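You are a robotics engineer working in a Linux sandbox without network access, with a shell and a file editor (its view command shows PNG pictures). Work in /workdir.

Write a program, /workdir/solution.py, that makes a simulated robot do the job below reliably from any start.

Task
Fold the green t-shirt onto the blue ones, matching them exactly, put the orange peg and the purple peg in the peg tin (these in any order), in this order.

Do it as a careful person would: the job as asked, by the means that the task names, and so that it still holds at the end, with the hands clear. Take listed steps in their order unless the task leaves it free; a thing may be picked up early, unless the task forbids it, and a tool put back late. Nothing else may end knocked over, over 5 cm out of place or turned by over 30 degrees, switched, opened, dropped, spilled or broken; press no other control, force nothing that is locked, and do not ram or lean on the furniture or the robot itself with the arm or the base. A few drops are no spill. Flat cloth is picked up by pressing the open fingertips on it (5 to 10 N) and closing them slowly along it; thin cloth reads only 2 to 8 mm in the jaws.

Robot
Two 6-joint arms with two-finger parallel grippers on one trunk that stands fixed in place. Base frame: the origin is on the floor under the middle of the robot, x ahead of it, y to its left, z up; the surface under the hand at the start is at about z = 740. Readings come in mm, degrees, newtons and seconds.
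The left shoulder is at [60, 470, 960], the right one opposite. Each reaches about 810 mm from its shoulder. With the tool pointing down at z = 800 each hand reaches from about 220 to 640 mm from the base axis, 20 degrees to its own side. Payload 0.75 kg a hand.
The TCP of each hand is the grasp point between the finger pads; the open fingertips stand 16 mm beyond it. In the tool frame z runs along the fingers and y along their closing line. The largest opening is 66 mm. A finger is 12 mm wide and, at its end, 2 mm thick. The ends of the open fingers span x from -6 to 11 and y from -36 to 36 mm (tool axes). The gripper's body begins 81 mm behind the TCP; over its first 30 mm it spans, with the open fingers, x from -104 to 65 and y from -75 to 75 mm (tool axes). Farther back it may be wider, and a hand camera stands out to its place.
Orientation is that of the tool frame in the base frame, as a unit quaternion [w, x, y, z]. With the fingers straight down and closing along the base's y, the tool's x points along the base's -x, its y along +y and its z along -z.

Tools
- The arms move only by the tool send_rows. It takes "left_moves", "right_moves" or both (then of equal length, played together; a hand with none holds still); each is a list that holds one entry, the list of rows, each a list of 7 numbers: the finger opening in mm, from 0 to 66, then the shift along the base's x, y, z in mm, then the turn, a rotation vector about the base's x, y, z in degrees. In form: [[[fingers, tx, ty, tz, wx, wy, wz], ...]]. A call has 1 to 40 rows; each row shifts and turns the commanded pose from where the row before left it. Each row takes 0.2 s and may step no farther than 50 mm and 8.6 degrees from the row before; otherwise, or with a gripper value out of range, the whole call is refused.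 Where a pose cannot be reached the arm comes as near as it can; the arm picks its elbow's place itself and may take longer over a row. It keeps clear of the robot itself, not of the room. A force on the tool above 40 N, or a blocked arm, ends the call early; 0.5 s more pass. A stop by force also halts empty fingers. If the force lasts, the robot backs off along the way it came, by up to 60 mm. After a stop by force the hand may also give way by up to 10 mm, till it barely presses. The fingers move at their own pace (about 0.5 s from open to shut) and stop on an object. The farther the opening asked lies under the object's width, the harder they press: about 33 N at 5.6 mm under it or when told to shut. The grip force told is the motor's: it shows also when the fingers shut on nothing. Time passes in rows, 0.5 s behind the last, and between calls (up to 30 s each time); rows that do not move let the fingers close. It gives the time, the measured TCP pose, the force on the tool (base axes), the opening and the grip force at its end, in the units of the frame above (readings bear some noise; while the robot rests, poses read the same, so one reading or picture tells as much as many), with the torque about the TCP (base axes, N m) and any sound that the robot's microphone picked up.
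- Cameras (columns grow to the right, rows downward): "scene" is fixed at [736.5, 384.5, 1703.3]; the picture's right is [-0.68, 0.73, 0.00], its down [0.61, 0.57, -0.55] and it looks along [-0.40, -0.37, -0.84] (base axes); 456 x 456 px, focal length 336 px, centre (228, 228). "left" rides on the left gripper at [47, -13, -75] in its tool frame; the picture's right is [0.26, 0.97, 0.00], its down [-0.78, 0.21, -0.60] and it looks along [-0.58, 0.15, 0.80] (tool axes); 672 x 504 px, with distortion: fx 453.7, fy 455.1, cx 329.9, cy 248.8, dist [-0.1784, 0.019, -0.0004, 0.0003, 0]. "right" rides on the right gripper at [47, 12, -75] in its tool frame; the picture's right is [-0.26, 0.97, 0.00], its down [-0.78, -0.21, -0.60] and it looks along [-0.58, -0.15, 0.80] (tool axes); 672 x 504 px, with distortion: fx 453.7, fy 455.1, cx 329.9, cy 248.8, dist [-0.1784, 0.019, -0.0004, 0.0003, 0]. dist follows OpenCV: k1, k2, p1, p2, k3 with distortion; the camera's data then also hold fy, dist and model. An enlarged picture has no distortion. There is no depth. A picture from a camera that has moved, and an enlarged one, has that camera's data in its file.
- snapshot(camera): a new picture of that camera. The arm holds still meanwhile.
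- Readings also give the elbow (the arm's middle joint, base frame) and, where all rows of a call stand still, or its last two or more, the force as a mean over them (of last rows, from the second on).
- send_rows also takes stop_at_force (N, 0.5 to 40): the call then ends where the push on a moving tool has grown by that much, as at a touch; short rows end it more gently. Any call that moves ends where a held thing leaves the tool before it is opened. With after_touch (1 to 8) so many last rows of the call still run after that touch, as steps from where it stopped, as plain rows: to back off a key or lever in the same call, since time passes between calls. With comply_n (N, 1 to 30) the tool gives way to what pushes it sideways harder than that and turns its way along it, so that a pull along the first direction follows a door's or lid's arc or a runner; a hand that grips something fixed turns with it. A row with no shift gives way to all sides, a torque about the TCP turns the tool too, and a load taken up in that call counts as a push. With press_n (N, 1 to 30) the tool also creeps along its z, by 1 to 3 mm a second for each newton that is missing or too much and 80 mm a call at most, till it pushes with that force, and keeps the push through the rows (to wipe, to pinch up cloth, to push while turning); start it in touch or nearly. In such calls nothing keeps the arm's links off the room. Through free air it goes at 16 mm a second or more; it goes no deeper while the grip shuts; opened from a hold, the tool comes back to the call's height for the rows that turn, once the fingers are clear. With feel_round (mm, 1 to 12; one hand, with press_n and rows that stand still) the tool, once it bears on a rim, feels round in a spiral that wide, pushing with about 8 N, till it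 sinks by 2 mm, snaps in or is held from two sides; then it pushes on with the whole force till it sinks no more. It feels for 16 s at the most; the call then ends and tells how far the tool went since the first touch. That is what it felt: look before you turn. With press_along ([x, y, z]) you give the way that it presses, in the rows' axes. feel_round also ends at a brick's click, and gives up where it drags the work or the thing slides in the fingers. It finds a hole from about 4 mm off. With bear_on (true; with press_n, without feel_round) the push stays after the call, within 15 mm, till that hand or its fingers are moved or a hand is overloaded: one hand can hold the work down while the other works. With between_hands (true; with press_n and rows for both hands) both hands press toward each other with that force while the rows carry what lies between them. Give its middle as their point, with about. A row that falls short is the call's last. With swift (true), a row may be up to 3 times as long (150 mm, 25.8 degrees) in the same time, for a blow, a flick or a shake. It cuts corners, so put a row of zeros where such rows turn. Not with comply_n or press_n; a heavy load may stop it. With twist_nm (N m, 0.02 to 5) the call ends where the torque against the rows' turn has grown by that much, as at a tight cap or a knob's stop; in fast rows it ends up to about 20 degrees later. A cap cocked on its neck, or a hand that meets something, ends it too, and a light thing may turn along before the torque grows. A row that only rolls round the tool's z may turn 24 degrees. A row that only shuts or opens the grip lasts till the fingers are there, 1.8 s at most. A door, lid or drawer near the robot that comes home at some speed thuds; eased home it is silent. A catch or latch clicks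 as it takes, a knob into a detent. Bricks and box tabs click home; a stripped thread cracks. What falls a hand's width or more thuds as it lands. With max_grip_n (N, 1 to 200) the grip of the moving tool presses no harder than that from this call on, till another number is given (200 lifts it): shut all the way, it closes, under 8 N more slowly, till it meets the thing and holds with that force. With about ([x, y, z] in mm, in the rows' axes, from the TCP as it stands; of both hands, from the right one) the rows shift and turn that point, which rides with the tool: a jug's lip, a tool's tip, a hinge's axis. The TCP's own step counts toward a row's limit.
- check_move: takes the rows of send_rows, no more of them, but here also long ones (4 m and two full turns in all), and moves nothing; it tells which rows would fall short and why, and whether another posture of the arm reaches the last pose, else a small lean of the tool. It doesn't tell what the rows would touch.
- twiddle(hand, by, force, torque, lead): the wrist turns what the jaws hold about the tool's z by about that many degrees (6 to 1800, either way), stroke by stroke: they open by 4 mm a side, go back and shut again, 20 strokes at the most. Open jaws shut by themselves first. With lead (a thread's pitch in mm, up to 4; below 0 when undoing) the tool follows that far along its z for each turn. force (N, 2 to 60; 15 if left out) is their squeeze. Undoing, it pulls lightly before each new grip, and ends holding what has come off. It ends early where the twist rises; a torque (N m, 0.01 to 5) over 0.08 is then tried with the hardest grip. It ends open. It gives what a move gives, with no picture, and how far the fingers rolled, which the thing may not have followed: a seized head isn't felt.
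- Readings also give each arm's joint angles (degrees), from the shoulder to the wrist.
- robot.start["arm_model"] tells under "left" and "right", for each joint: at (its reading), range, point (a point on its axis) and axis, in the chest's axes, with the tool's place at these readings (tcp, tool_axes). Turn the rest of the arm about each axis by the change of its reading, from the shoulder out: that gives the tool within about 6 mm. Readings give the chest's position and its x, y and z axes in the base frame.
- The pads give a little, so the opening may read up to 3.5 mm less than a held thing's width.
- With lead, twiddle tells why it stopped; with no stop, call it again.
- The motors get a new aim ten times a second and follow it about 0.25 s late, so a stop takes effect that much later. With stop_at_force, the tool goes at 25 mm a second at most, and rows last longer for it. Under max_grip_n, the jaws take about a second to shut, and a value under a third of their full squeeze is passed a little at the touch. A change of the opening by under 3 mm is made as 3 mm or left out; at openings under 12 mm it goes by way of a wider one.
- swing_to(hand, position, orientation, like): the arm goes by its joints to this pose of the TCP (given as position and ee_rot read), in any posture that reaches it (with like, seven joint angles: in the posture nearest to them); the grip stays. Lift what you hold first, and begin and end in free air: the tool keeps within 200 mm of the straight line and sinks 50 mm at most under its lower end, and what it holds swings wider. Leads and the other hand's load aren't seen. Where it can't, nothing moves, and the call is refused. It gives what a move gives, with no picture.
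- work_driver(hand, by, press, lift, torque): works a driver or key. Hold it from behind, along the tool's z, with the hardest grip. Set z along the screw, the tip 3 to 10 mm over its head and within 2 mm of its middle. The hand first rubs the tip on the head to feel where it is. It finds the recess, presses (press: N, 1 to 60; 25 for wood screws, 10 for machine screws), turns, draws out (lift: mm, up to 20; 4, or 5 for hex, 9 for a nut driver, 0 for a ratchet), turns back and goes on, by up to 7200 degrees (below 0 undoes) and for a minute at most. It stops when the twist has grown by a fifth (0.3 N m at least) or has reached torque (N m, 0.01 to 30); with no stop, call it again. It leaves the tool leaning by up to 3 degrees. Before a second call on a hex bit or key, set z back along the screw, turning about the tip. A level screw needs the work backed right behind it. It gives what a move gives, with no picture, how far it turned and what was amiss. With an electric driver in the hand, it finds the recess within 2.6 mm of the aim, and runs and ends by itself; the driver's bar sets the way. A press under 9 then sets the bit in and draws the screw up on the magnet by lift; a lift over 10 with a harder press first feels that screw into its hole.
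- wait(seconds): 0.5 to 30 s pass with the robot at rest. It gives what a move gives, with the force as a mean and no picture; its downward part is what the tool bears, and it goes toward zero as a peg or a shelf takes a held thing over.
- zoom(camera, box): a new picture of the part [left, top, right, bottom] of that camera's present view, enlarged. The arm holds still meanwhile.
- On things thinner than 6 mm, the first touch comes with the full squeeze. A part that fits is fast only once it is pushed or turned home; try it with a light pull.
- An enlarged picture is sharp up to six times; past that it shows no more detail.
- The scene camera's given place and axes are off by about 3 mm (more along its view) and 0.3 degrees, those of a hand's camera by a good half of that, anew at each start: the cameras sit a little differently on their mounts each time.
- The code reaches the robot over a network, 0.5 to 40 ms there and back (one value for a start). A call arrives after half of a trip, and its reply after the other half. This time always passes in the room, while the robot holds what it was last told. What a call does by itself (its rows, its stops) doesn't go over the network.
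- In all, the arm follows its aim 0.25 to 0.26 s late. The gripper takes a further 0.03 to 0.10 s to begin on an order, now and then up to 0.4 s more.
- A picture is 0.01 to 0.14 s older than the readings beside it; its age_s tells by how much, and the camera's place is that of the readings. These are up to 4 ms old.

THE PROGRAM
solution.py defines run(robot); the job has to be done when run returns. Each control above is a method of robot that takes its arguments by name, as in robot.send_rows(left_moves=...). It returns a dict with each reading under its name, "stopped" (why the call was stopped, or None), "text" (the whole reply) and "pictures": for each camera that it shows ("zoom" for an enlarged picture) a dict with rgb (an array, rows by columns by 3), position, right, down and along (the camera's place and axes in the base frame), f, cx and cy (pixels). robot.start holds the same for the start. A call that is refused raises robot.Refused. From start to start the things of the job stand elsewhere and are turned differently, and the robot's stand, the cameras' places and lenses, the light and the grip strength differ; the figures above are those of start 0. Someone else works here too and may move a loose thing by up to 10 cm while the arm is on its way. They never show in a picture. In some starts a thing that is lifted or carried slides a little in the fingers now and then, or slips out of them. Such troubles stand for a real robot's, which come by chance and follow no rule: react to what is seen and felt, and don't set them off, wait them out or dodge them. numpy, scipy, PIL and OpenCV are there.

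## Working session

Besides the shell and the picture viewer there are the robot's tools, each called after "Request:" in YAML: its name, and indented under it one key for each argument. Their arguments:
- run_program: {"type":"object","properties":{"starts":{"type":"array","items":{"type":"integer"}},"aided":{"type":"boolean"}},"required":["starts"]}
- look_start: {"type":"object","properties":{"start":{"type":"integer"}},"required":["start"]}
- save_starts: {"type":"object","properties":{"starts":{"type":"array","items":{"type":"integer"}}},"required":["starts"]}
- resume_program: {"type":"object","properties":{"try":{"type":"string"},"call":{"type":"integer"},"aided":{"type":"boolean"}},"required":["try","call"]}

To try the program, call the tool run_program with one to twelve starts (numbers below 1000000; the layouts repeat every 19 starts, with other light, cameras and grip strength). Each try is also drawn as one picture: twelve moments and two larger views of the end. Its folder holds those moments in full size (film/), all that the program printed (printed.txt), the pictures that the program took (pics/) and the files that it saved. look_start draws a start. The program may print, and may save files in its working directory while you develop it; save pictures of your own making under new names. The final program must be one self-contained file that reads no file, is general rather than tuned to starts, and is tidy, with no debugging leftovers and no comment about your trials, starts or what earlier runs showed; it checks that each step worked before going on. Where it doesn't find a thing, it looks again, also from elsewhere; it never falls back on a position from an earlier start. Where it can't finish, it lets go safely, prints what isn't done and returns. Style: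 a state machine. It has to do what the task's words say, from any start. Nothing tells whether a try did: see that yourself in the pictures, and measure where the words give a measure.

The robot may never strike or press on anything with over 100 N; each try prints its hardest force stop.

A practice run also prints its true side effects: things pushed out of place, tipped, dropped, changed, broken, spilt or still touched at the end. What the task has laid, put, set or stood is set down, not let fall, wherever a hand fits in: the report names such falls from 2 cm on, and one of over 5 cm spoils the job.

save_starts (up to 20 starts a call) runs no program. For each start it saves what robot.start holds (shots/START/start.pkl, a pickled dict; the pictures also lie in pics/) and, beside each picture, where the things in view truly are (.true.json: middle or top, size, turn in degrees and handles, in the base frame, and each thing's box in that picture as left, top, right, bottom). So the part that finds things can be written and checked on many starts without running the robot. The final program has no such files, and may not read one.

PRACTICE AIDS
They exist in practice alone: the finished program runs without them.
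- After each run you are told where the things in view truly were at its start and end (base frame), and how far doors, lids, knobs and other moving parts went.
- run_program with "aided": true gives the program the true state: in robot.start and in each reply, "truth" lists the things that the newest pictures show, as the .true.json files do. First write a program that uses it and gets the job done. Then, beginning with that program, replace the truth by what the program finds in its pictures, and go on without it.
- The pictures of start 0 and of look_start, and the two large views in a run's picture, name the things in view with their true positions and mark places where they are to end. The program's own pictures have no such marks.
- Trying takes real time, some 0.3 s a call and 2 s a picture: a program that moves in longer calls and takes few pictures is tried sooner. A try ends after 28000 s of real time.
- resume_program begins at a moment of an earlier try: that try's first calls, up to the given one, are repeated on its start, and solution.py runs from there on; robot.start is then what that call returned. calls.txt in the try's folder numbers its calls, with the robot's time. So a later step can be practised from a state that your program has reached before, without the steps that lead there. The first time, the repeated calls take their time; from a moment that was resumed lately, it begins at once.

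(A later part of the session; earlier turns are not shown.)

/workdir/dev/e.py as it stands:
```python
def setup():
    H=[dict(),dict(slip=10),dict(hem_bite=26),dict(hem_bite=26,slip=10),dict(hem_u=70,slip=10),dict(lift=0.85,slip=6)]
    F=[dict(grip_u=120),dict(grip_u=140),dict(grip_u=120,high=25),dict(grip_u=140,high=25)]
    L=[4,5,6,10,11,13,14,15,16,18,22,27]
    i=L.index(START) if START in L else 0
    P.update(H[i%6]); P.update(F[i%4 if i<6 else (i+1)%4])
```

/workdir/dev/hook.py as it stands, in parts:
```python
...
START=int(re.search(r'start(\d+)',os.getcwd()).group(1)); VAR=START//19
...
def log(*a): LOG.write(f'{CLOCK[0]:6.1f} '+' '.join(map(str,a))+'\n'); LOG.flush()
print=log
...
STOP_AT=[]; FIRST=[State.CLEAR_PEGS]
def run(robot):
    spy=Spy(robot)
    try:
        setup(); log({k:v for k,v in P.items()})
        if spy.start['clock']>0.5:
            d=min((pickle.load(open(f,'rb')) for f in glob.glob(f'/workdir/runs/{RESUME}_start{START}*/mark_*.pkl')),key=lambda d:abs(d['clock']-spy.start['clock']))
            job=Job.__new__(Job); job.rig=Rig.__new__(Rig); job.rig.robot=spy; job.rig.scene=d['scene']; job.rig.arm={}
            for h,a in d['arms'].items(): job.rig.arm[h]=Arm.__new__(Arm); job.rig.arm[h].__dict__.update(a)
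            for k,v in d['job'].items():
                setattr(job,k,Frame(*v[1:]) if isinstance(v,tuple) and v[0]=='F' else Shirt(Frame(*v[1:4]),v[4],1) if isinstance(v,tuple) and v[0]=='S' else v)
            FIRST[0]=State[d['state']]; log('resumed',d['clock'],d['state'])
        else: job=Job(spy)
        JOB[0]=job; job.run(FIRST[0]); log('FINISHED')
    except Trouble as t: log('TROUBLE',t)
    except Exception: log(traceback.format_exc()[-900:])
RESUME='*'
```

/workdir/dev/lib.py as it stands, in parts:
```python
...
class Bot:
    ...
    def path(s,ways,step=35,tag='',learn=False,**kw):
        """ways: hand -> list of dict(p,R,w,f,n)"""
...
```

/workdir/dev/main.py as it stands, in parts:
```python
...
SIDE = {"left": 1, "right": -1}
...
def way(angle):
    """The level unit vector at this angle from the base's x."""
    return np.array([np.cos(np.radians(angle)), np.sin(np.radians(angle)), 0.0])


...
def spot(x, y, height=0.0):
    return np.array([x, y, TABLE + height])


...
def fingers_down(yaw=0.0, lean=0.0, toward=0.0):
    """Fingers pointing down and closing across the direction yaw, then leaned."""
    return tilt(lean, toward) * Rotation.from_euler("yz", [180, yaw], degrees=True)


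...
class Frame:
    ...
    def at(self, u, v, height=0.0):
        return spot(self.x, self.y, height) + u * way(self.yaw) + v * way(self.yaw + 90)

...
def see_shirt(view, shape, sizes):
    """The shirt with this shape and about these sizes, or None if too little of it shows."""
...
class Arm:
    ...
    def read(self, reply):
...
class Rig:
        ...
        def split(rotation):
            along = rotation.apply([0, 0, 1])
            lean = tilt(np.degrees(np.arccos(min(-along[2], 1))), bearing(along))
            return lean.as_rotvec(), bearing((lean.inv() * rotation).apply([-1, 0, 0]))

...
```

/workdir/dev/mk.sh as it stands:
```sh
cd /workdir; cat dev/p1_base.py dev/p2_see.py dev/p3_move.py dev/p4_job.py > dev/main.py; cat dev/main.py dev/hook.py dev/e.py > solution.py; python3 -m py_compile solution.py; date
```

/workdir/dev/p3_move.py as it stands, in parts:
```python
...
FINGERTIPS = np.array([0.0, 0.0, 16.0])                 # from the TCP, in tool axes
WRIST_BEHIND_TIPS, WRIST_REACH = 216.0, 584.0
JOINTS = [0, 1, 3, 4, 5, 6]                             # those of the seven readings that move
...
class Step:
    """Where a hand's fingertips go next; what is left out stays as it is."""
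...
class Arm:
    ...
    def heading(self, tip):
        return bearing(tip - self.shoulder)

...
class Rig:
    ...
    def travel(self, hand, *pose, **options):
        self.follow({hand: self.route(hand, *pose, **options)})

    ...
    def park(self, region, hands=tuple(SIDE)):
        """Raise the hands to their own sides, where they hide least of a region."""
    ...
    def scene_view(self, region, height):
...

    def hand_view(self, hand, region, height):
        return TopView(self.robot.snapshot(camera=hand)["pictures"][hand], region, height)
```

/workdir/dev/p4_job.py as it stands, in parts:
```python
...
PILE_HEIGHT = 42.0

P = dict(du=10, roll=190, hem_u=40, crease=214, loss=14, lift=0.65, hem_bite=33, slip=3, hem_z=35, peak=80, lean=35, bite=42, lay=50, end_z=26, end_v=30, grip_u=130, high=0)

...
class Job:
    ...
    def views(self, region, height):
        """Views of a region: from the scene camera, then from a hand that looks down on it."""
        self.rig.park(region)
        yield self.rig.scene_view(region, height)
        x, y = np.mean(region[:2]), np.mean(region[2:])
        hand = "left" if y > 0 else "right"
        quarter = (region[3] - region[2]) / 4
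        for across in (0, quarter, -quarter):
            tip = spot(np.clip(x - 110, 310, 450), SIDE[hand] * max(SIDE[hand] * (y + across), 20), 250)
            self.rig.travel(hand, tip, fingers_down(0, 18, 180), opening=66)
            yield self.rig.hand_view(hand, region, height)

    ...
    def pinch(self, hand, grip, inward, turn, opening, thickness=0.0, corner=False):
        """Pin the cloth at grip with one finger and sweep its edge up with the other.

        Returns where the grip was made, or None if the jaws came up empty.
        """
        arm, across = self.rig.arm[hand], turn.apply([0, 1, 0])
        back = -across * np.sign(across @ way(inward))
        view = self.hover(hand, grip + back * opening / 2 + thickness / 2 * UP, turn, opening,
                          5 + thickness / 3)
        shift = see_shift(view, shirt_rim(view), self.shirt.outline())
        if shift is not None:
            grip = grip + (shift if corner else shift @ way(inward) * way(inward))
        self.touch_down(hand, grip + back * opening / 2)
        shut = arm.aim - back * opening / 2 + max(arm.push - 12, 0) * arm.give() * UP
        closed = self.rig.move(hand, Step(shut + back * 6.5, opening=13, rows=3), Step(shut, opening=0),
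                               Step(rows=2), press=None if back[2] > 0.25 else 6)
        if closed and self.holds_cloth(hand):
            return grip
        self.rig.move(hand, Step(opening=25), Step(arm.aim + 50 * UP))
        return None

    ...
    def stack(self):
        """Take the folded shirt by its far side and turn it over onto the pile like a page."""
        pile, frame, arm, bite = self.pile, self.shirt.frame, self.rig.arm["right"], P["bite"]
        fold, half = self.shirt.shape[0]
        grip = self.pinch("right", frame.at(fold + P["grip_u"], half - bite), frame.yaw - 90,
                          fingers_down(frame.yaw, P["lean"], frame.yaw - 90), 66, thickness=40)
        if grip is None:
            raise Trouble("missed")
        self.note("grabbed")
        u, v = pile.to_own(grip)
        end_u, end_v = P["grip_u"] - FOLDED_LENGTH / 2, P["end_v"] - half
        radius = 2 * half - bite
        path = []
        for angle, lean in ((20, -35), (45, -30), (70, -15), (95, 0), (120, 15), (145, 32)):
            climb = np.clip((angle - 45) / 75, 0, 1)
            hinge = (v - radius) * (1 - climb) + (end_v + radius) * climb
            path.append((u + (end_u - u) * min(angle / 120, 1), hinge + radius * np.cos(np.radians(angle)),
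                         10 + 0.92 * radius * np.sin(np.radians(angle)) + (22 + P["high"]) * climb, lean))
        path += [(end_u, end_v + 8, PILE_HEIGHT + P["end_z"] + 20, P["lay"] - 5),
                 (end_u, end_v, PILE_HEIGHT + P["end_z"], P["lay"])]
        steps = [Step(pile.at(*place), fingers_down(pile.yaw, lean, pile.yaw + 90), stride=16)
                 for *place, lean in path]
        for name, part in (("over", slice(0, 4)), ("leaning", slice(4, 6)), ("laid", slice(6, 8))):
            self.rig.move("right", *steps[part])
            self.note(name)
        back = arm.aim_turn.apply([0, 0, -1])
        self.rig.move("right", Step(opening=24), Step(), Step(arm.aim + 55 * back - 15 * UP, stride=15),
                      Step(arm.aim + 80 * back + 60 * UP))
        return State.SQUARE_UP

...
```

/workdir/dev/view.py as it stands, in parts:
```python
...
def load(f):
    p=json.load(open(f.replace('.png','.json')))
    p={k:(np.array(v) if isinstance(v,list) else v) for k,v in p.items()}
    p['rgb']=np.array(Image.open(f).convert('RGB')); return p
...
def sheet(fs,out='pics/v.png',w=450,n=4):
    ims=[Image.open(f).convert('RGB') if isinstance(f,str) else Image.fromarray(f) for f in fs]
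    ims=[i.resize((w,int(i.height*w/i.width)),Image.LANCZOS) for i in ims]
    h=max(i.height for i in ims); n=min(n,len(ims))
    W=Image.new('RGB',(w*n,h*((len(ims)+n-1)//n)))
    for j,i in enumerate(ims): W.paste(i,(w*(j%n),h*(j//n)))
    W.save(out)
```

View /workdir/pics/v.png

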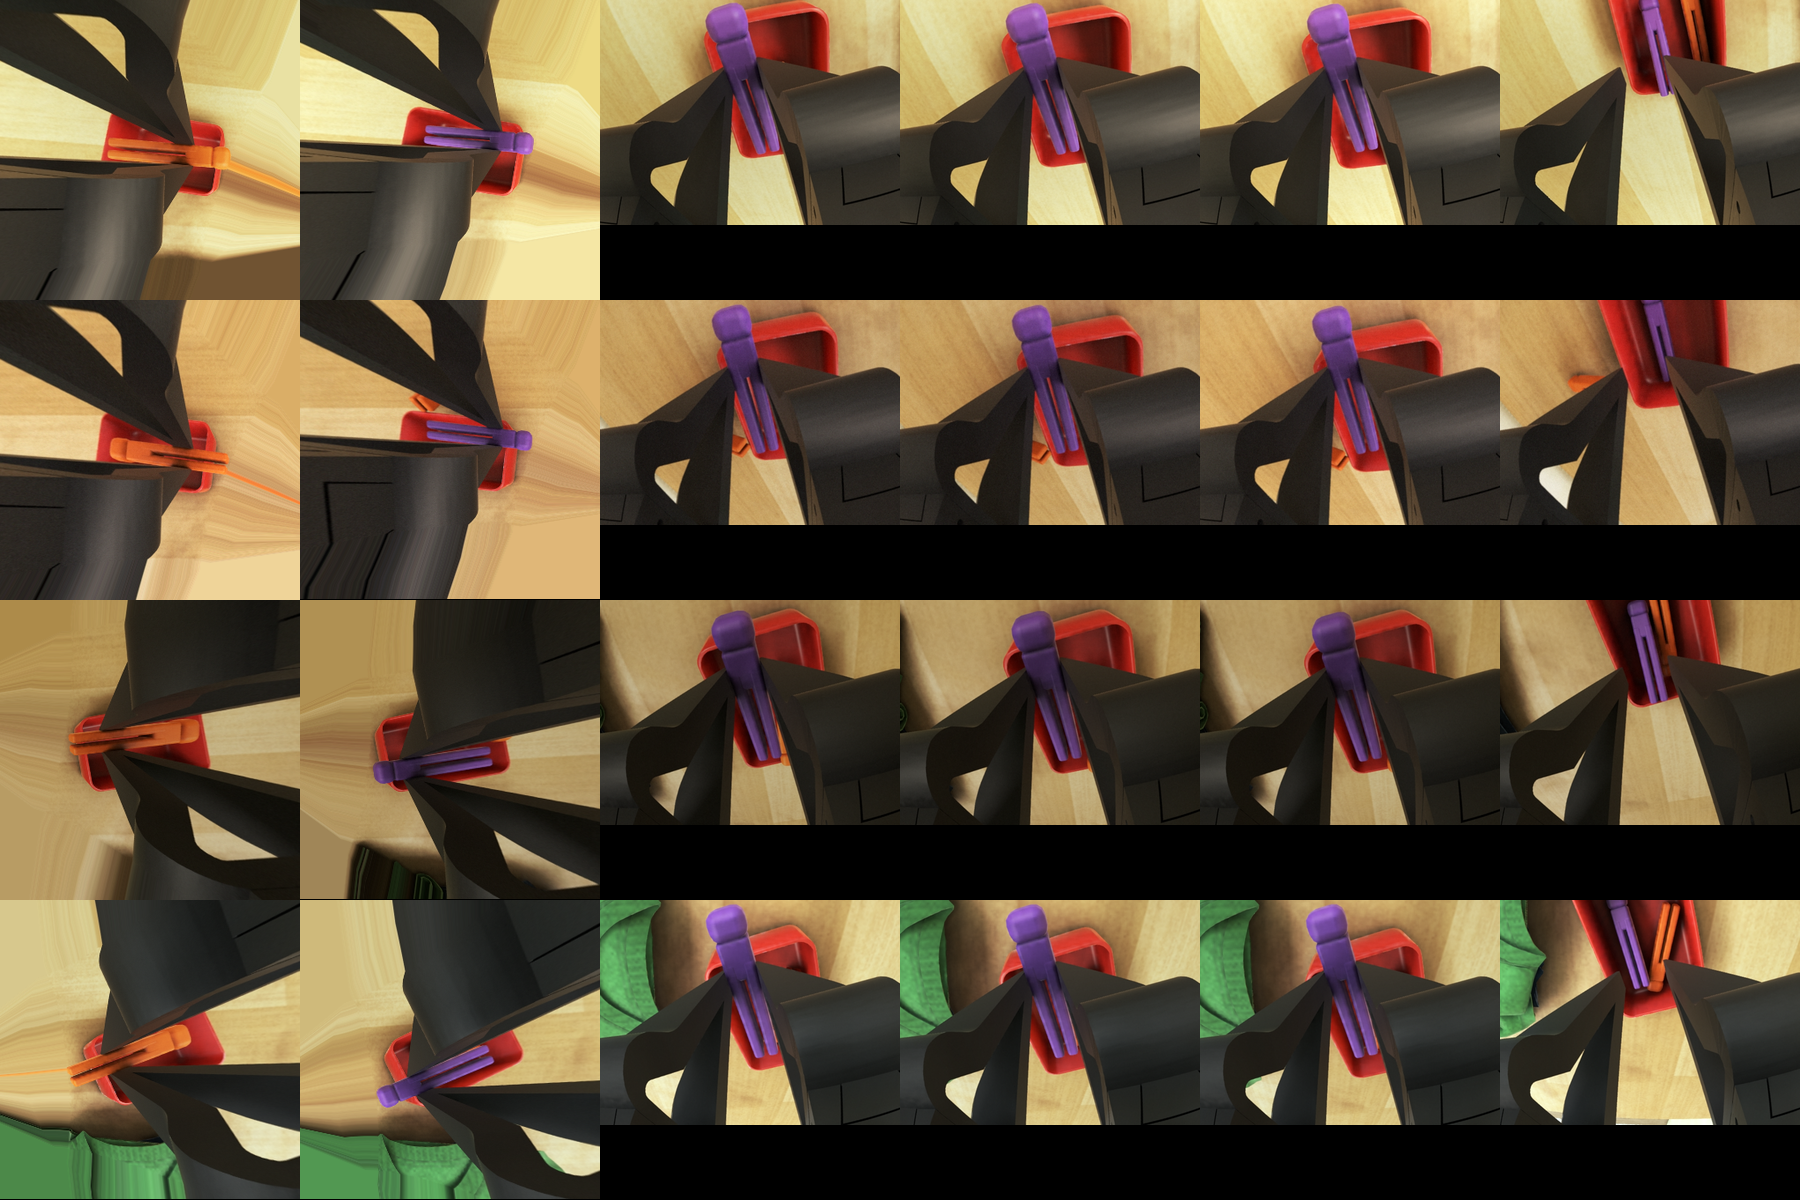

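```bash
cd /workdir && python3 - <<'E'
s=open('dev/p4_job.py').read()
s=s.replace("back = -across * np.sign(across @ way(inward))","back = across * np.sign(across @ way(inward)) * (-1, -1, 1)")
s=s.replace("hem_bite=33","hem_bite=26").replace("slip=3,","slip=7,")
open('dev/p4_job.py','w').write(s)
h=open('dev/hook.py').read()
h=h.replace("{RESUME}_start{START}*/","{RESUME[0]}_start{START}/").replace("RESUME='*'","RESUME=['*']")
open('dev/hook.py','w').write(h)
open('dev/e.py','w').write('''def setup():
    RESUME[0]='019'; STOP_AT.append('FETCH_PEG')
    P.update({10:dict(grip_u=135,high=0),18:dict(grip_u=120,high=0),6:dict(grip_u=135,high=-20),4:dict(grip_u=120,high=-20)}.get(START,{}))
''')
E
sh dev/mk.sh; python3 dev/fake.py 4 >/dev/null 2>&1; sed -n '/STATE STACK/,$p' /tmp/x_start4/log.txt | cut -c1-120; grep "STATE STACK" runs/019_start{10,18,6,4}/log.txt; sed -n '/STATE STACK/,/SQUARE/p' runs/018_start64/log.txt | cut -c1-100; head -3 runs/019_start4/calls.txt | cut -c1-200
```

```text
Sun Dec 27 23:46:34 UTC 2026
  92.8 STATE STACK call 50
  94.9   travel<hover r tip=[ 364. -190.  844.] e=[-0. -0.  0.] Fz=0 w=66.0 
  95.8   hover<pinch r tip=[ 364. -190.  819.] e=[-0. -0. -0.] Fz=0 w=66.0 
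  97.1   touch_down<pinch r tip=[ 364. -190.  766.] e=[-0. -0. -0.] Fz=0 w=66.0 
  98.6   touch_down<pinch r tip=[ 364. -190.  766.] e=[-0. -0.  0.] Fz=0 w=66.0 press 
 100.3   pinch<stack r tip=[ 364. -217.  747.] e=[-0. -0.  0.] Fz=0 w=3 
 104.4   stack<run r tip=[ 370. -388.  886.] e=[-0.  0.  0.] Fz=0 w=3 
 106.7   stack<run r tip=[ 372. -502.  830.] e=[-0. -0. -0.] Fz=0 w=3 
 108.0   stack<run r tip=[ 373. -528.  808.] e=[-0.  0. -0.] Fz=0 w=3 
 110.3   stack<run r tip=[ 373. -589.  919.] e=[-0.  0. -0.] Fz=0 w=24.0 
 110.3 STATE SQUARE_UP call 60
 112.4   park<square_up r tip=[ 370. -583.  940.] e=[-0. -0.  0.] Fz=0 w=24.0 
 112.4 SEE end None
 112.4 TROUBLE dev stop
runs/019_start10/log.txt: 117.1 STATE STACK call 67
runs/019_start18/log.txt: 160.5 STATE STACK call 101
runs/019_start6/log.txt: 173.1 STATE STACK call 101
runs/019_start4/log.txt: 124.1 STATE STACK call 74
 109.0 STATE STACK call 53
 113.1   travel<hover r tip=[320. -96. 839.] e=[ 2.  3. -5.] Fz=-0 w=65.6 
 114.1   hover<pinch r tip=[317. -98. 817.] e=[-1.  1. -2.] Fz=1 w=65.6 
 114.1 SEE shift [-18.   2.   0.]
 115.7   touch_down<pinch r tip=[300. -99. 764.] e=[ 1. -1. -2.] Fz=1 w=65.6 
 117.2   touch_down<pinch r tip=[300. -99. 760.] e=[ 1. -1.  4.] Fz=11 w=64.3 press 
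 119.0   pinch<stack r tip=[ 306. -118.  745.] e=[5. 7. 8.] Fz=5 w=6.8 
 119.0 NOTE grabbed | true hem [427, -212, 748] [410, -108, 763] neck [414, -169, 742] top 782
 122.1   stack<run r tip=[ 298. -215.  866.] e=[ 3. -0. -1.] Fz=-1 w=6.1 
 122.1 NOTE over | true hem [422, -217, 758] [386, -167, 838] neck [394, -185, 782] top 882
 126.2   stack<run r tip=[ 320. -447.  799.] e=[16. -2.  1.] Fz=1 w=4.8 
 126.2 NOTE laid | true hem [410, -290, 778] [416, -416, 788] neck [400, -350, 788] top 820
 128.9   stack<run r tip=[ 313. -508.  915.] e=[ 4. -1.  5.] Fz=-4 w=23.8 
 128.9 STATE SQUARE_UP call 65
1 2.8 s send_rows
2 2.8 s zoom
3 5.0 s send_rows
```

Request:
resume_program:
  try: "019_start10"
  call: 67
  aided: true

```text
start 10: the program ran to its end; ended at 139 s after 16 calls; force stops 0; side effects: none; picture: runs/020_start10/film.png
truly, at the start (base frame, mm): green t-shirt middle [440.0, -49.0, 742.0], its own corners (two of the hem, then the upper outer ends) [[204.0, -209.0, 742.0], [214.0, 124.0, 742.0], [562.0, 199.0, 743.0], [547.0, -305.0, 743.0]], the middle of its top edge [643.0, -55.0, 742.0], 100% lying open; orange peg middle [319.0, 309.0, 748.0], turned 98.0 degrees; wash tin top [670.0, -386.0, 744.0], turned -96.0 degrees; purple peg middle [525.0, 334.0, 748.0], turned -103.0 degrees; folded blue t-shirt middle [346.0, -473.0, 771.0], turned -88.0 degrees; folded blue t-shirt middle [345.0, -470.0, 750.0], turned -91.0 degrees; peg tin middle [670.0, -386.0, 762.0], turned -96.0 degrees
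truly, at the end (base frame, mm): green t-shirt middle [347.0, -465.0, 794.0], its own corners (two of the hem, then the upper outer ends) [[456.0, -377.0, 779.0], [430.0, -539.0, 787.0], [382.0, -424.0, 787.0], [375.0, -487.0, 790.0]], the middle of its top edge [450.0, -472.0, 790.0], 29% lying open; orange peg middle [319.0, 309.0, 748.0], turned 98.0 degrees; wash tin top [670.0, -386.0, 744.0], turned -96.0 degrees; purple peg middle [525.0, 334.0, 748.0], turned -103.0 degrees; folded blue t-shirt middle [346.0, -473.0, 771.0], turned -88.0 degrees; folded blue t-shirt middle [345.0, -470.0, 750.0], turned -91.0 degrees; peg tin middle [670.0, -386.0, 762.0], turned -96.0 degrees
```

Request:
resume_program:
  try: "019_start4"
  call: 74
  aided: true

```text
start 4: the program ran to its end; ended at 146 s after 16 calls; force stops 1, the hardest at 40 N; side effects: none; picture: runs/021_start4/film.png
truly, at the start (base frame, mm): green t-shirt middle [463.0, -70.0, 742.0], its own corners (two of the hem, then the upper outer ends) [[231.0, -237.0, 742.0], [232.0, 96.0, 742.0], [578.0, 182.0, 743.0], [578.0, -323.0, 743.0]], the middle of its top edge [666.0, -70.0, 742.0], 100% lying open; orange peg middle [350.0, 393.0, 748.0], turned -53.0 degrees; wash tin top [620.0, -400.0, 744.0], turned -95.0 degrees; purple peg middle [288.0, 246.0, 748.0], turned 154.0 degrees; folded blue t-shirt middle [359.0, -481.0, 771.0], turned -87.0 degrees
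truly, at the end (base frame, mm): green t-shirt middle [346.0, -461.0, 794.0], its own corners (two of the hem, then the upper outer ends) [[459.0, -408.0, 793.0], [444.0, -532.0, 787.0], [376.0, -412.0, 790.0], [346.0, -496.0, 790.0]], the middle of its top edge [447.0, -450.0, 788.0], 28% lying open; orange peg middle [350.0, 393.0, 748.0], turned -53.0 degrees; wash tin top [620.0, -400.0, 744.0], turned -95.0 degrees; purple peg middle [288.0, 246.0, 748.0], turned 154.0 degrees; folded blue t-shirt middle [359.0, -481.0, 771.0], turned -87.0 degrees; folded blue t-shirt middle [358.0, -477.0, 750.0], turned -90.0 degrees; peg tin middle [620.0, -400.0, 762.0], turned -95.0 degrees
```

```bash
cd /workdir; ls -lt --time-style=full-iso runs/02*/log.txt runs/02*/solution.py | cut -c30-
```

```text
7 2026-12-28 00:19:06.998039559 +0000 runs/021_start4/log.txt
6 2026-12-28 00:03:34.989556816 +0000 runs/021_start4/solution.py
8 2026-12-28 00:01:58.166013543 +0000 runs/020_start10/log.txt
6 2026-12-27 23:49:56.225208667 +0000 runs/020_start10/solution.py
```

```bash
cd /workdir; python3 - <<'E'
import sys,glob,re; sys.path.insert(0,'dev')
from view import *
fs=[]
for d in ('020_start10','021_start4'):
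    fs+=[f for f in sorted(glob.glob(f'runs/{d}/top_*.png')) if 'shift' not in f]
sheet(fs,w=360,n=5)
E
cat runs/020_start10/log.txt runs/021_start4/log.txt | grep -v "du'" | cut -c1-200
```

```text
 117.1 resumed 117.1 STACK
 117.1 STATE STACK call 0
 119.3   travel<hover r tip=[ 390. -171.  836.] e=[-1.  2. -8.] Fz=2 w=65.5 
 120.2   hover<pinch r tip=[ 388. -172.  815.] e=[-2.  0. -4.] Fz=2 w=65.5 
 120.2 SEE shift [-19.  -3.   0.]
 121.8   touch_down<pinch r tip=[ 393. -176.  763.] e=[ 2.  0. -3.] Fz=2 w=65.5 
 123.3   touch_down<pinch r tip=[ 393. -176.  761.] e=[2. 0. 4.] Fz=11 w=64.7 press 
 125.0   pinch<stack r tip=[ 397. -198.  748.] e=[ 7.  5. 10.] Fz=6 w=6.6 
 125.0 NOTE grabbed | true hem [451, -332, 758] [442, -212, 758] neck [459, -260, 742] top 782 blue [346, -473] -88
 129.7   stack<run r tip=[ 375. -392.  924.] e=[-0. -2.  2.] Fz=1 w=6.2 
 129.7 NOTE over | true hem [451, -359, 755] [425, -402, 908] neck [447, -366, 847] top 945 blue [346, -473] -88
 132.3   stack<run r tip=[ 377. -516.  863.] e=[ 6. -1.  1.] Fz=-1 w=6.2 
 132.3 NOTE leaning | true hem [454, -369, 772] [427, -516, 837] neck [447, -452, 812] top 890 blue [346, -473] -88
 133.9   stack<run r tip=[ 380. -551.  808.] e=[ 8. -5.  0.] Fz=2 w=6.2 
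 133.9 NOTE laid | true hem [456, -377, 779] [429, -540, 787] neck [450, -473, 790] top 842 blue [346, -473] -88
 136.9   stack<run r tip=[ 373. -610.  924.] e=[ 0. -2.  4.] Fz=-2 w=24.2 
 136.9 STATE SQUARE_UP call 14
 139.1   park<square_up r tip=[ 368. -583.  942.] e=[-2. -0.  1.] Fz=1 w=24.2 
 139.1 SEE end (356,-455,-1.6) [121. 105. 121.] share 0.83 | true hem [456, -377, 779] [430, -539, 787] neck [450, -472, 790] top 828
 139.1    END centre on pile [ 6. 15.] yaw -2.4 extent [-112. -111.] [123. 137.] blue [346, -473] -88
 139.1 TROUBLE dev stop
 124.1 resumed 124.1 STACK
 124.1 STATE STACK call 0
 126.3   travel<hover r tip=[ 376. -180.  837.] e=[ 2.  2. -7.] Fz=1 w=66.1 
 127.2   hover<pinch r tip=[ 373. -182.  816.] e=[-1.  0. -3.] Fz=2 w=66.1 
 127.2 SEE shift [-30. -22.   0.]
 128.8   touch_down<pinch r tip=[ 377. -203.  764.] e=[ 1. -2. -2.] Fz=2 w=66.1 
 130.4   touch_down<pinch r tip=[ 377. -203.  761.] e=[ 2. -2.  4.] Fz=12 w=65.0 press 
 132.1   pinch<stack r tip=[ 382. -224.  746.] e=[5. 5. 7.] Fz=8 w=6.4 
 132.1 NOTE grabbed | true hem [459, -329, 751] [449, -222, 752] neck [454, -284, 742] top 790 blue [359, -481] -87
 136.8   stack<run r tip=[ 373. -394.  904.] e=[-0.  2.  2.] Fz=0 w=5.2 
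 136.8 NOTE over | true hem [460, -366, 776] [438, -406, 888] neck [449, -367, 819] top 936 blue [359, -481] -87
 139.5   stack<run r tip=[ 384. -506.  843.] e=[9. 2. 5.] Fz=0 w=5.2 
 139.5 NOTE leaning | true hem [458, -390, 792] [438, -510, 811] neck [447, -430, 799] top 872 blue [359, -481] -87
 141.0   stack<run r tip=[ 386. -540.  813.] e=[ 9. -1.  5.] Fz=2 w=5.2 
 141.0 NOTE laid | true hem [459, -408, 793] [440, -532, 787] neck [446, -452, 791] top 857 blue [359, -481] -87
 143.6   stack<run r tip=[ 382. -601.  927.] e=[ 3. -1.  8.] Fz=-3 w=24.1 
 143.6 STATE SQUARE_UP call 14
 145.9   park<square_up r tip=[ 370. -578.  943.] e=[-0.  5.  3.] Fz=-0 w=24.1 
 145.9 SEE end (366,-448,-4.6) [111. 106. 111.] share 0.77 | true hem [459, -408, 793] [444, -532, 787] neck [447, -450, 788] top 835
 145.9    END centre on pile [-1. 18.] yaw -7.3 extent [-123.  -94.] [113. 136.] blue [359, -481] -87
 145.9 TROUBLE dev stop
```

View /workdir/pics/v.png

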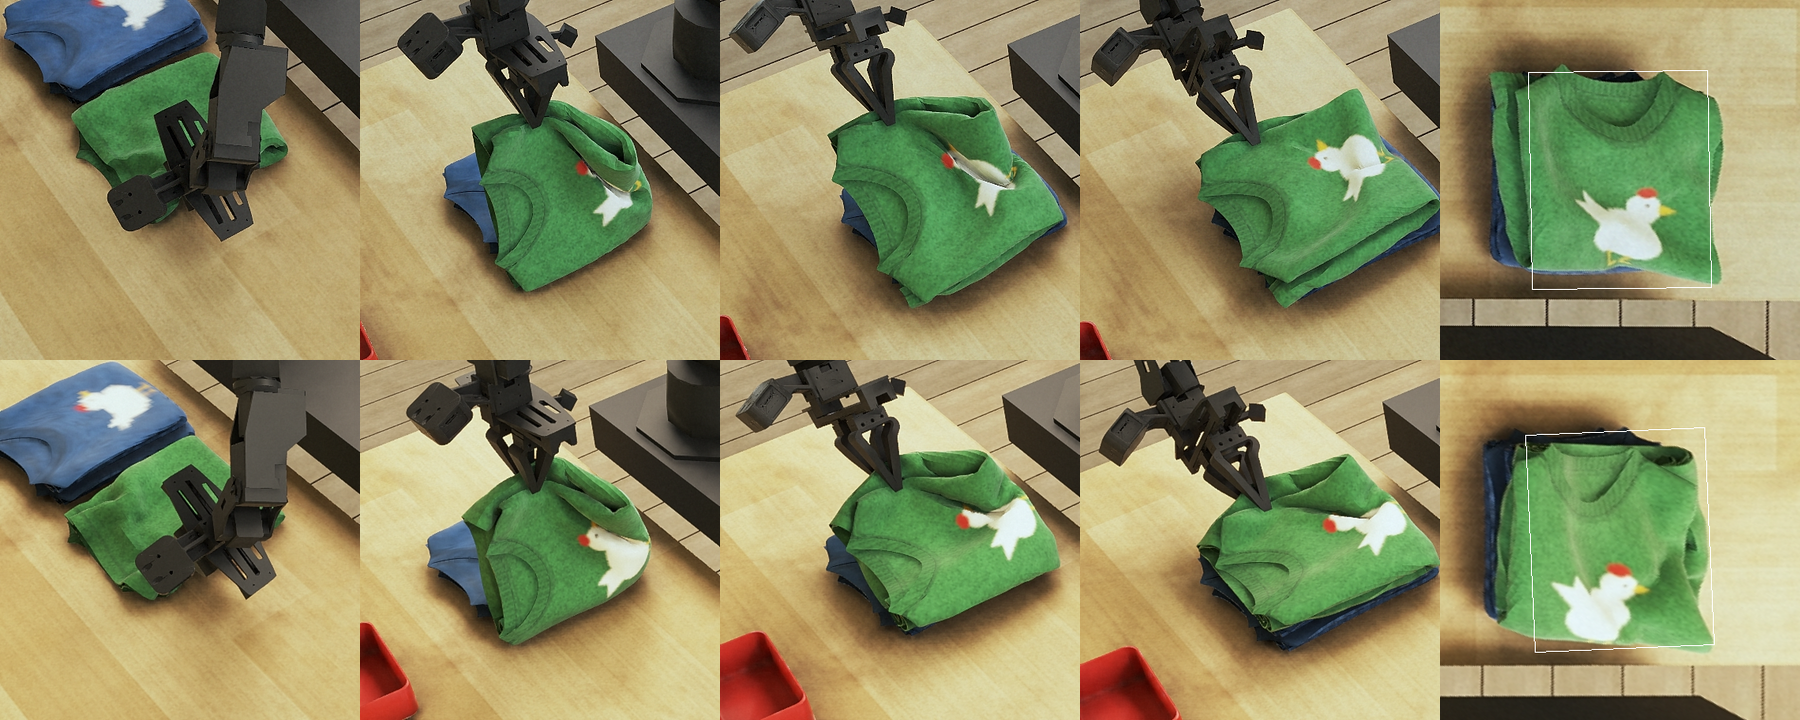

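View /workdir/start0/pics/000_right.png

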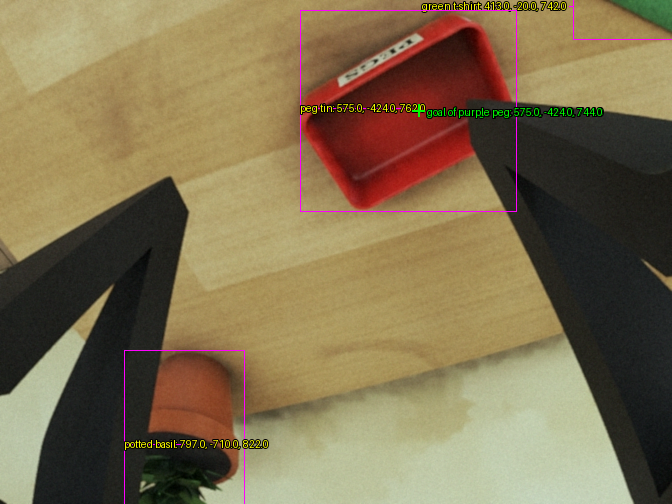

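```bash
cd /workdir && python3 - <<'E'
s=open('dev/p3_move.py').read()
s=s.replace('''    def hand_view(self''','''    def overhead_view(self, hand, region, height):
        """The view from a hand's camera held straight over the middle of a region."""
        middle = spot(np.mean(region[:2]), np.mean(region[2:]), height + 370)
        yaw = self.arm[hand].heading(middle) + SIDE[hand] * 150
        turn = fingers_down(yaw, 33, yaw + 180)
        self.travel(hand, middle + turn.apply(FINGERTIPS - CAMERA), turn, opening=66)
        return self.hand_view(hand, region, height)

    def hand_view(self''')
s=s.replace("WRIST_BEHIND_TIPS, WRIST","CAMERA = np.array([47.0, 0.0, -75.0])\nWRIST_BEHIND_TIPS, WRIST",1)
open('dev/p3_move.py','w').write(s)
s=open('dev/p4_job.py').read()
s=s.replace('''        self.rig.park(region)
        see_shirt(self.rig.scene_view(region, 58), packet_shape''','''        see_shirt(self.rig.overhead_view("right", region, 55), packet_shape''')
a=s.index("        radius = 2 * half - bite\n"); b=s.index("        steps = [Step(pile.at(*place)")
s=s[:a]+'''        radius = 2 * half - bite
        path = []
        for done, rise, lean in ((0.04, 0.4, -35), (0.16, 0.75, -30), (0.32, 0.95, -15), (0.5, 1, 0), (0.66, 0.95, 15), (0.82, 0.72, 32)):
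            path.append((u + (end_u - u) * min(done / 0.66, 1), v + (end_v - v) * done,
                         8 + (PILE_HEIGHT + P["end_z"] - 8) * done * (1 - rise) + rise * (P["high"] * radius + P["late"] * (done - 0.5)), lean))
        path += [(end_u, end_v + 18, PILE_HEIGHT + P["end_z"] + 16, P["lay"] - 5),
                 (end_u, end_v, PILE_HEIGHT + P["end_z"], P["lay"])]
'''+s[b:]
s=s.replace("grip_u=130, high=0","grip_u=112, high=0.8, late=40")
open('dev/p4_job.py','w').write(s)
open('dev/e.py','w').write('''def setup():
    RESUME[0]='019'; STOP_AT.append('FETCH_PEG')
    P.update({10:dict(grip_u=115,high=.8),4:dict(grip_u=115,high=.65,late=80)}.get(START,{}))
''')
E
sh dev/mk.sh; for k in 4 0 5 3; do python3 dev/fake.py $k >/dev/null 2>&1; sed -n '/STATE STACK/,$p' /tmp/x_start$k/log.txt | grep -E "stack<|over|!!" | cut -c1-120; done; python3 -c "
import pickle; s=pickle.load(open('/workdir/shots/0/start.pkl','rb')); print(s['arm_model']['right']['range'])"
```

```text
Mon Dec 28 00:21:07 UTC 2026
  94.9   travel<hover r tip=[ 359. -190.  844.] e=[-0. -0.  0.] Fz=0 w=66.0 
  95.8   hover<pinch r tip=[ 359. -190.  819.] e=[-0. -0. -0.] Fz=0 w=66.0 
 103.4   stack<run r tip=[ 365. -373.  844.] e=[-0.  0.  0.] Fz=0 w=3 
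 105.5   stack<run r tip=[ 367. -472.  849.] e=[-0. -0. -0.] Fz=0 w=3 
 107.0   stack<run r tip=[ 368. -528.  808.] e=[-0.  0. -0.] Fz=0 w=3 
 109.3   stack<run r tip=[ 368. -589.  919.] e=[-0.  0. -0.] Fz=0 w=24.0 
 114.4   travel<overhead_view r tip=[ 375. -458. 1063.] e=[ 0. -0.  0.] Fz=0 w=66.0 
  93.3   travel<hover r tip=[ 307. -161.  844.] e=[-0. -0.  0.] Fz=0 w=66.0 
  94.2   hover<pinch r tip=[ 307. -161.  819.] e=[-0. -0. -0.] Fz=0 w=66.0 
 102.2   stack<run r tip=[ 296. -343.  866.] e=[-0.  0.  0.] Fz=0 w=3 
 104.3   stack<run r tip=[ 289. -443.  856.] e=[ 0. -0. -0.] Fz=0 w=3 
 106.0   stack<run r tip=[ 284. -499.  808.] e=[-0.  0.  0.] Fz=0 w=3 
 108.3   stack<run r tip=[ 278. -560.  919.] e=[-0.  0. -0.] Fz=0 w=24.0 
 113.4   travel<overhead_view r tip=[ 300. -428. 1063.] e=[ 0. -0.  0.] Fz=0 w=66.0 
  96.4   travel<hover r tip=[ 313. -261.  844.] e=[-0. -0.  0.] Fz=-0 w=66.0 
  97.3   hover<pinch r tip=[ 313. -261.  819.] e=[-0. -0. -0.] Fz=-0 w=66.0 
 105.3   stack<run r tip=[ 299. -443.  866.] e=[0. 0. 0.] Fz=-0 w=3 
 107.4   stack<run r tip=[ 290. -542.  856.] e=[ 0. -0. -0.] Fz=-0 w=3 
 109.1   stack<run r tip=[ 284. -598.  808.] e=[-0.  0.  0.] Fz=-0 w=3 
 111.4   stack<run r tip=[ 277. -659.  919.] e=[-0.  0. -0.] Fz=-0 w=24.0 
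 117.1   travel<overhead_view r tip=[ 303. -531. 1063.] e=[ 0. -0.  0.] Fz=-0 w=66.0 
  95.3   travel<hover r tip=[ 311. -302.  844.] e=[-0. -0.  0.] Fz=0 w=66.0 
  96.2   hover<pinch r tip=[ 311. -302.  819.] e=[-0. -0. -0.] Fz=0 w=66.0 
 104.2   stack<run r tip=[ 306. -484.  866.] e=[-0.  0.  0.] Fz=0 w=3 
 106.3   stack<run r tip=[ 302. -583.  856.] e=[-0. -0. -0.] Fz=0 w=3 
 108.0   stack<run r tip=[ 299. -639.  808.] e=[-0.  0.  0.] Fz=0 w=3 
 110.3   stack<run r tip=[ 296. -700.  919.] e=[-0.  0. -0.] Fz=0 w=24.0 
 116.0   travel<overhead_view r tip=[ 315. -574. 1063.] e=[ 0. -0.  0.] Fz=0 w=66.0 
[[-175.0, 175.0], [-104.0, 70.0], [0.0, 0.0], [2.0, 178.0], [-175.0, 175.0], [-105.0, 126.0], [-175.0, 175.0]]
```

Request:
resume_program:
  try: "019_start10"
  call: 67
  aided: true

```text
start 10: the program ran to its end; ended at 142 s after 16 calls; force stops 0; side effects: none; picture: runs/022_start10/film.png
truly, at the start (base frame, mm): green t-shirt middle [440.0, -49.0, 742.0], its own corners (two of the hem, then the upper outer ends) [[204.0, -209.0, 742.0], [214.0, 124.0, 742.0], [562.0, 199.0, 743.0], [547.0, -305.0, 743.0]], the middle of its top edge [643.0, -55.0, 742.0], 100% lying open; orange peg middle [319.0, 309.0, 748.0], turned 98.0 degrees; wash tin top [670.0, -386.0, 744.0], turned -96.0 degrees; purple peg middle [525.0, 334.0, 748.0], turned -103.0 degrees; folded blue t-shirt middle [346.0, -473.0, 771.0], turned -88.0 degrees; folded blue t-shirt middle [345.0, -470.0, 750.0], turned -91.0 degrees; peg tin middle [670.0, -386.0, 762.0], turned -96.0 degrees
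truly, at the end (base frame, mm): green t-shirt middle [343.0, -470.0, 794.0], its own corners (two of the hem, then the upper outer ends) [[449.0, -386.0, 790.0], [431.0, -518.0, 786.0], [371.0, -421.0, 786.0], [368.0, -489.0, 790.0]], the middle of its top edge [447.0, -467.0, 790.0], 29% lying open; orange peg middle [319.0, 309.0, 748.0], turned 98.0 degrees; wash tin top [670.0, -386.0, 744.0], turned -96.0 degrees; purple peg middle [525.0, 334.0, 748.0], turned -103.0 degrees; folded blue t-shirt middle [346.0, -473.0, 771.0], turned -88.0 degrees; folded blue t-shirt middle [345.0, -470.0, 750.0], turned -91.0 degrees
```

Request:
resume_program:
  try: "019_start4"
  call: 74
  aided: true

```text
start 4: the program ran to its end; ended at 148 s after 16 calls; force stops 0; side effects: none; picture: runs/023_start4/film.png
truly, at the start (base frame, mm): green t-shirt middle [463.0, -70.0, 742.0], its own corners (two of the hem, then the upper outer ends) [[231.0, -237.0, 742.0], [232.0, 96.0, 742.0], [578.0, 182.0, 743.0], [578.0, -323.0, 743.0]], the middle of its top edge [666.0, -70.0, 742.0], 100% lying open; orange peg middle [350.0, 393.0, 748.0], turned -53.0 degrees; wash tin top [620.0, -400.0, 744.0], turned -95.0 degrees; purple peg middle [288.0, 246.0, 748.0], turned 154.0 degrees; folded blue t-shirt middle [359.0, -481.0, 771.0], turned -87.0 degrees
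truly, at the end (base frame, mm): green t-shirt middle [342.0, -464.0, 794.0], its own corners (two of the hem, then the upper outer ends) [[455.0, -408.0, 792.0], [442.0, -533.0, 787.0], [372.0, -415.0, 797.0], [342.0, -493.0, 790.0]], the middle of its top edge [442.0, -452.0, 788.0], 28% lying open; wash tin top [620.0, -400.0, 744.0], turned -95.0 degrees; purple peg middle [288.0, 246.0, 748.0], turned 154.0 degrees; folded blue t-shirt middle [359.0, -481.0, 771.0], turned -87.0 degrees; folded blue t-shirt middle [358.0, -477.0, 750.0], turned -90.0 degrees; peg tin middle [620.0, -400.0, 762.0], turned -95.0 degrees
```

```bash
cd /workdir; cat > dev/rs.py <<'E'
import sys,glob,re,os; sys.path.insert(0,'/workdir/dev')
from view import *
fs=[]
for n in sys.argv[2:]:
    d=glob.glob(f'/workdir/runs/{n}_*')[0]; T=sorted(glob.glob(f'{d}/top_*.png')); fs+=T
    print(os.popen(f"grep -E 'SEE|NOTE (laid|grabbed)|END|STOP|Error' {d}/log.txt | cut -c1-170").read())
sheet(fs,'/workdir/pics/v.png',w=int(sys.argv[1]),n=len(T))
E
python3 dev/rs.py 300 022 023
```

```text
 120.2 SEE shift [-21.  -4.   0.]
 125.0 NOTE grabbed | true hem [451, -333, 758] [441, -213, 763] neck [459, -260, 742] top 781 blue [346, -473] -88
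 133.0 NOTE laid | true hem [449, -386, 790] [430, -517, 786] neck [446, -468, 790] top 842 blue [346, -473] -88
 141.6 SEE end (344,-471,0.7) [103. 101. 103.] share 0.76 | true hem [449, -386, 790] [431, -518, 786] neck [447, -467, 790] top 826
 141.6    END centre on pile [-6. -1.] yaw -0.0 extent [-111. -110.] [106. 108.] blue [346, -473] -88

 127.2 SEE shift [-31. -22.   0.]
 132.1 NOTE grabbed | true hem [459, -328, 751] [449, -221, 753] neck [454, -283, 742] top 790 blue [359, -481] -87
 139.9 NOTE laid | true hem [454, -407, 792] [441, -531, 787] neck [442, -452, 788] top 853 blue [359, -481] -87
 147.9 SEE end (345,-438,-3.4) [101. 104. 101.] share 0.89 | true hem [455, -408, 792] [442, -533, 787] neck [442, -452, 788] top 826
 147.9    END centre on pile [-21.  29.] yaw -6.1 extent [-135.  -79.] [ 96. 134.] blue [359, -481] -87
```

View /workdir/pics/v.png

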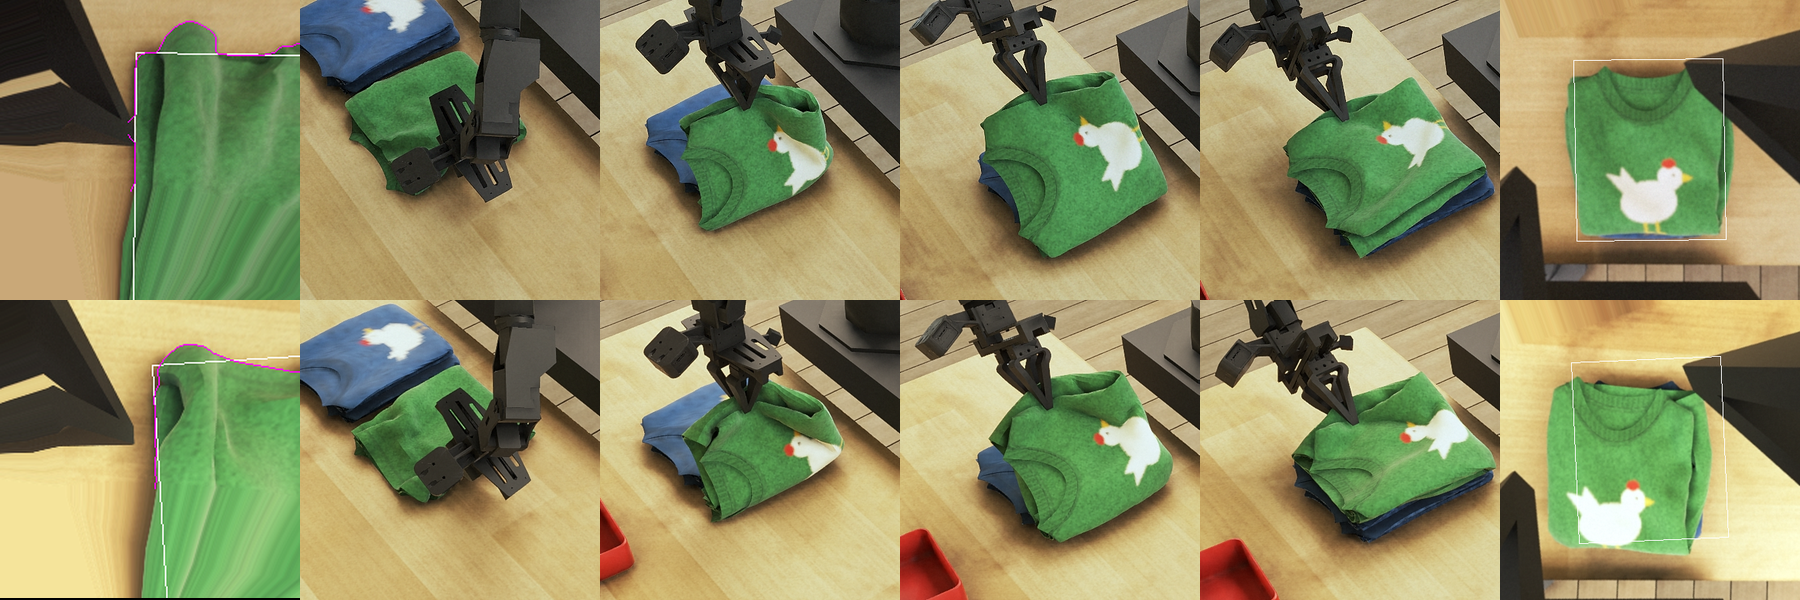

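```bash
cd /workdir; cat > dev/wid.py <<'E'
import sys,glob,re,os; sys.path.insert(0,'/workdir/dev')
from view import *
def mask(f):
    im=np.array(Image.open(f).convert('RGB')); h=cv2.cvtColor(cv2.GaussianBlur(im,(0,0),1),cv2.COLOR_RGB2HSV)
    m=np.uint8((h[...,0]>36)&(h[...,0]<85)&(h[...,1]>45)&(h[...,2]>20)); m=cv2.morphologyEx(m,cv2.MORPH_CLOSE,np.ones((5,5)))
    c=max(cv2.findContours(m,0,1)[0],key=cv2.contourArea); return cv2.drawContours(m*0,[c],-1,1,-1)>0
def widths(f,fr):
    m=mask(f); r=np.where(m.any(1))[0]; return [int(m[int(r[-1]-t*(r[-1]-r[0]))].sum()) for t in fr],r[-1]-r[0]
for d in sorted(glob.glob(f'/workdir/runs/{sys.argv[1]}_*'),key=lambda d:int(d.split('start')[1])):
    L=open(d+'/log.txt').read(); P=eval(L.split('\n')[0][7:]); out=[]
    for n,fr in (('strip',(.07,.2,.45,.7,.88)),('packet',(.15,.5,.75)),('end',(.15,.5,.75))):
        T=sorted(glob.glob(f'{d}/top_*_{n}.png'))
        if T: out.append(f'{n} {widths(T[-1 if n!="packet" else 0],fr)}'.replace('np.int64',''))
    print(d.split('start')[1],{k:P[k] for k in sys.argv[2:]},*out,re.findall(r'SEE strip \S+ (\[.*?\])',L)[-1:])
E
python3 dev/wid.py 019 hem_bite slip | cut -c1-200| sed 's/ end .*\(\[.\[\)/ \1/'; python3 dev/wid.py 022; python3 dev/wid.py 023
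```

```text
4 {'hem_bite': 33, 'slip': 3} strip ([166, 170, 169, 178, 180], (453)) packet ([194, 194, 182], (214)) ['[ 84. 429.  92.]']
5 {'hem_bite': 33, 'slip': 10} strip ([187, 186, 181, 179, 182], (440)) packet ([194, 223, 228], (223)) ['[ 97. 428.  93.]']
6 {'hem_bite': 26, 'slip': 3} strip ([181, 181, 178, 171, 171], (457)) packet ([194, 200, 193], (220)) ['[ 93. 431.  86.]']
10 {'hem_bite': 26, 'slip': 10} strip ([174, 178, 179, 179, 184], (458)) packet ([195, 204, 203], (223)) ['[ 93. 427.  96.]']
11 {'hem_bite': 33, 'slip': 10} strip ([188, 180, 178, 174, 172], (441)) packet ([200, 200, 201], (218)) ['[ 97. 430.  88.]']
13 {'hem_bite': 33, 'slip': 6} strip ([206, 207, 181, 183, 183], (446)) packet ([211, 264, 259], (223)) ['[109. 427.  95.]']
14 {'hem_bite': 33, 'slip': 3} strip ([205, 235, 193, 191, 193], (446)) packet ([205, 232, 219], (224)) ['[104. 425. 102.]']
15 {'hem_bite': 33, 'slip': 10} strip ([178, 171, 170, 174, 178], (450)) packet ([220, 232, 229], (219)) ['[ 89. 429.  92.]']
16 {'hem_bite': 26, 'slip': 3} strip ([174, 173, 170, 177, 177], (451)) packet ([197, 205, 201], (227)) ['[ 87. 430.  89.]']
18 {'hem_bite': 26, 'slip': 10} strip ([169, 170, 169, 172, 176], (451)) packet ([183, 193, 193], (226)) ['[ 85. 430.  89.]']
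22 {'hem_bite': 33, 'slip': 10} strip ([180, 177, 176, 171, 174], (456)) packet ([189, 180, 174], (238)) ['[ 95. 430.  88.]']
27 {'hem_bite': 33, 'slip': 6} strip ([205, 193, 188, 187, 191], (444)) packet ([218, 238, 239], (225)) ['[101. 426.  99.]']
10 {} end ([117, 210, 195], (213)) []
4 {} end ([110, 208, 202], (224)) []
```

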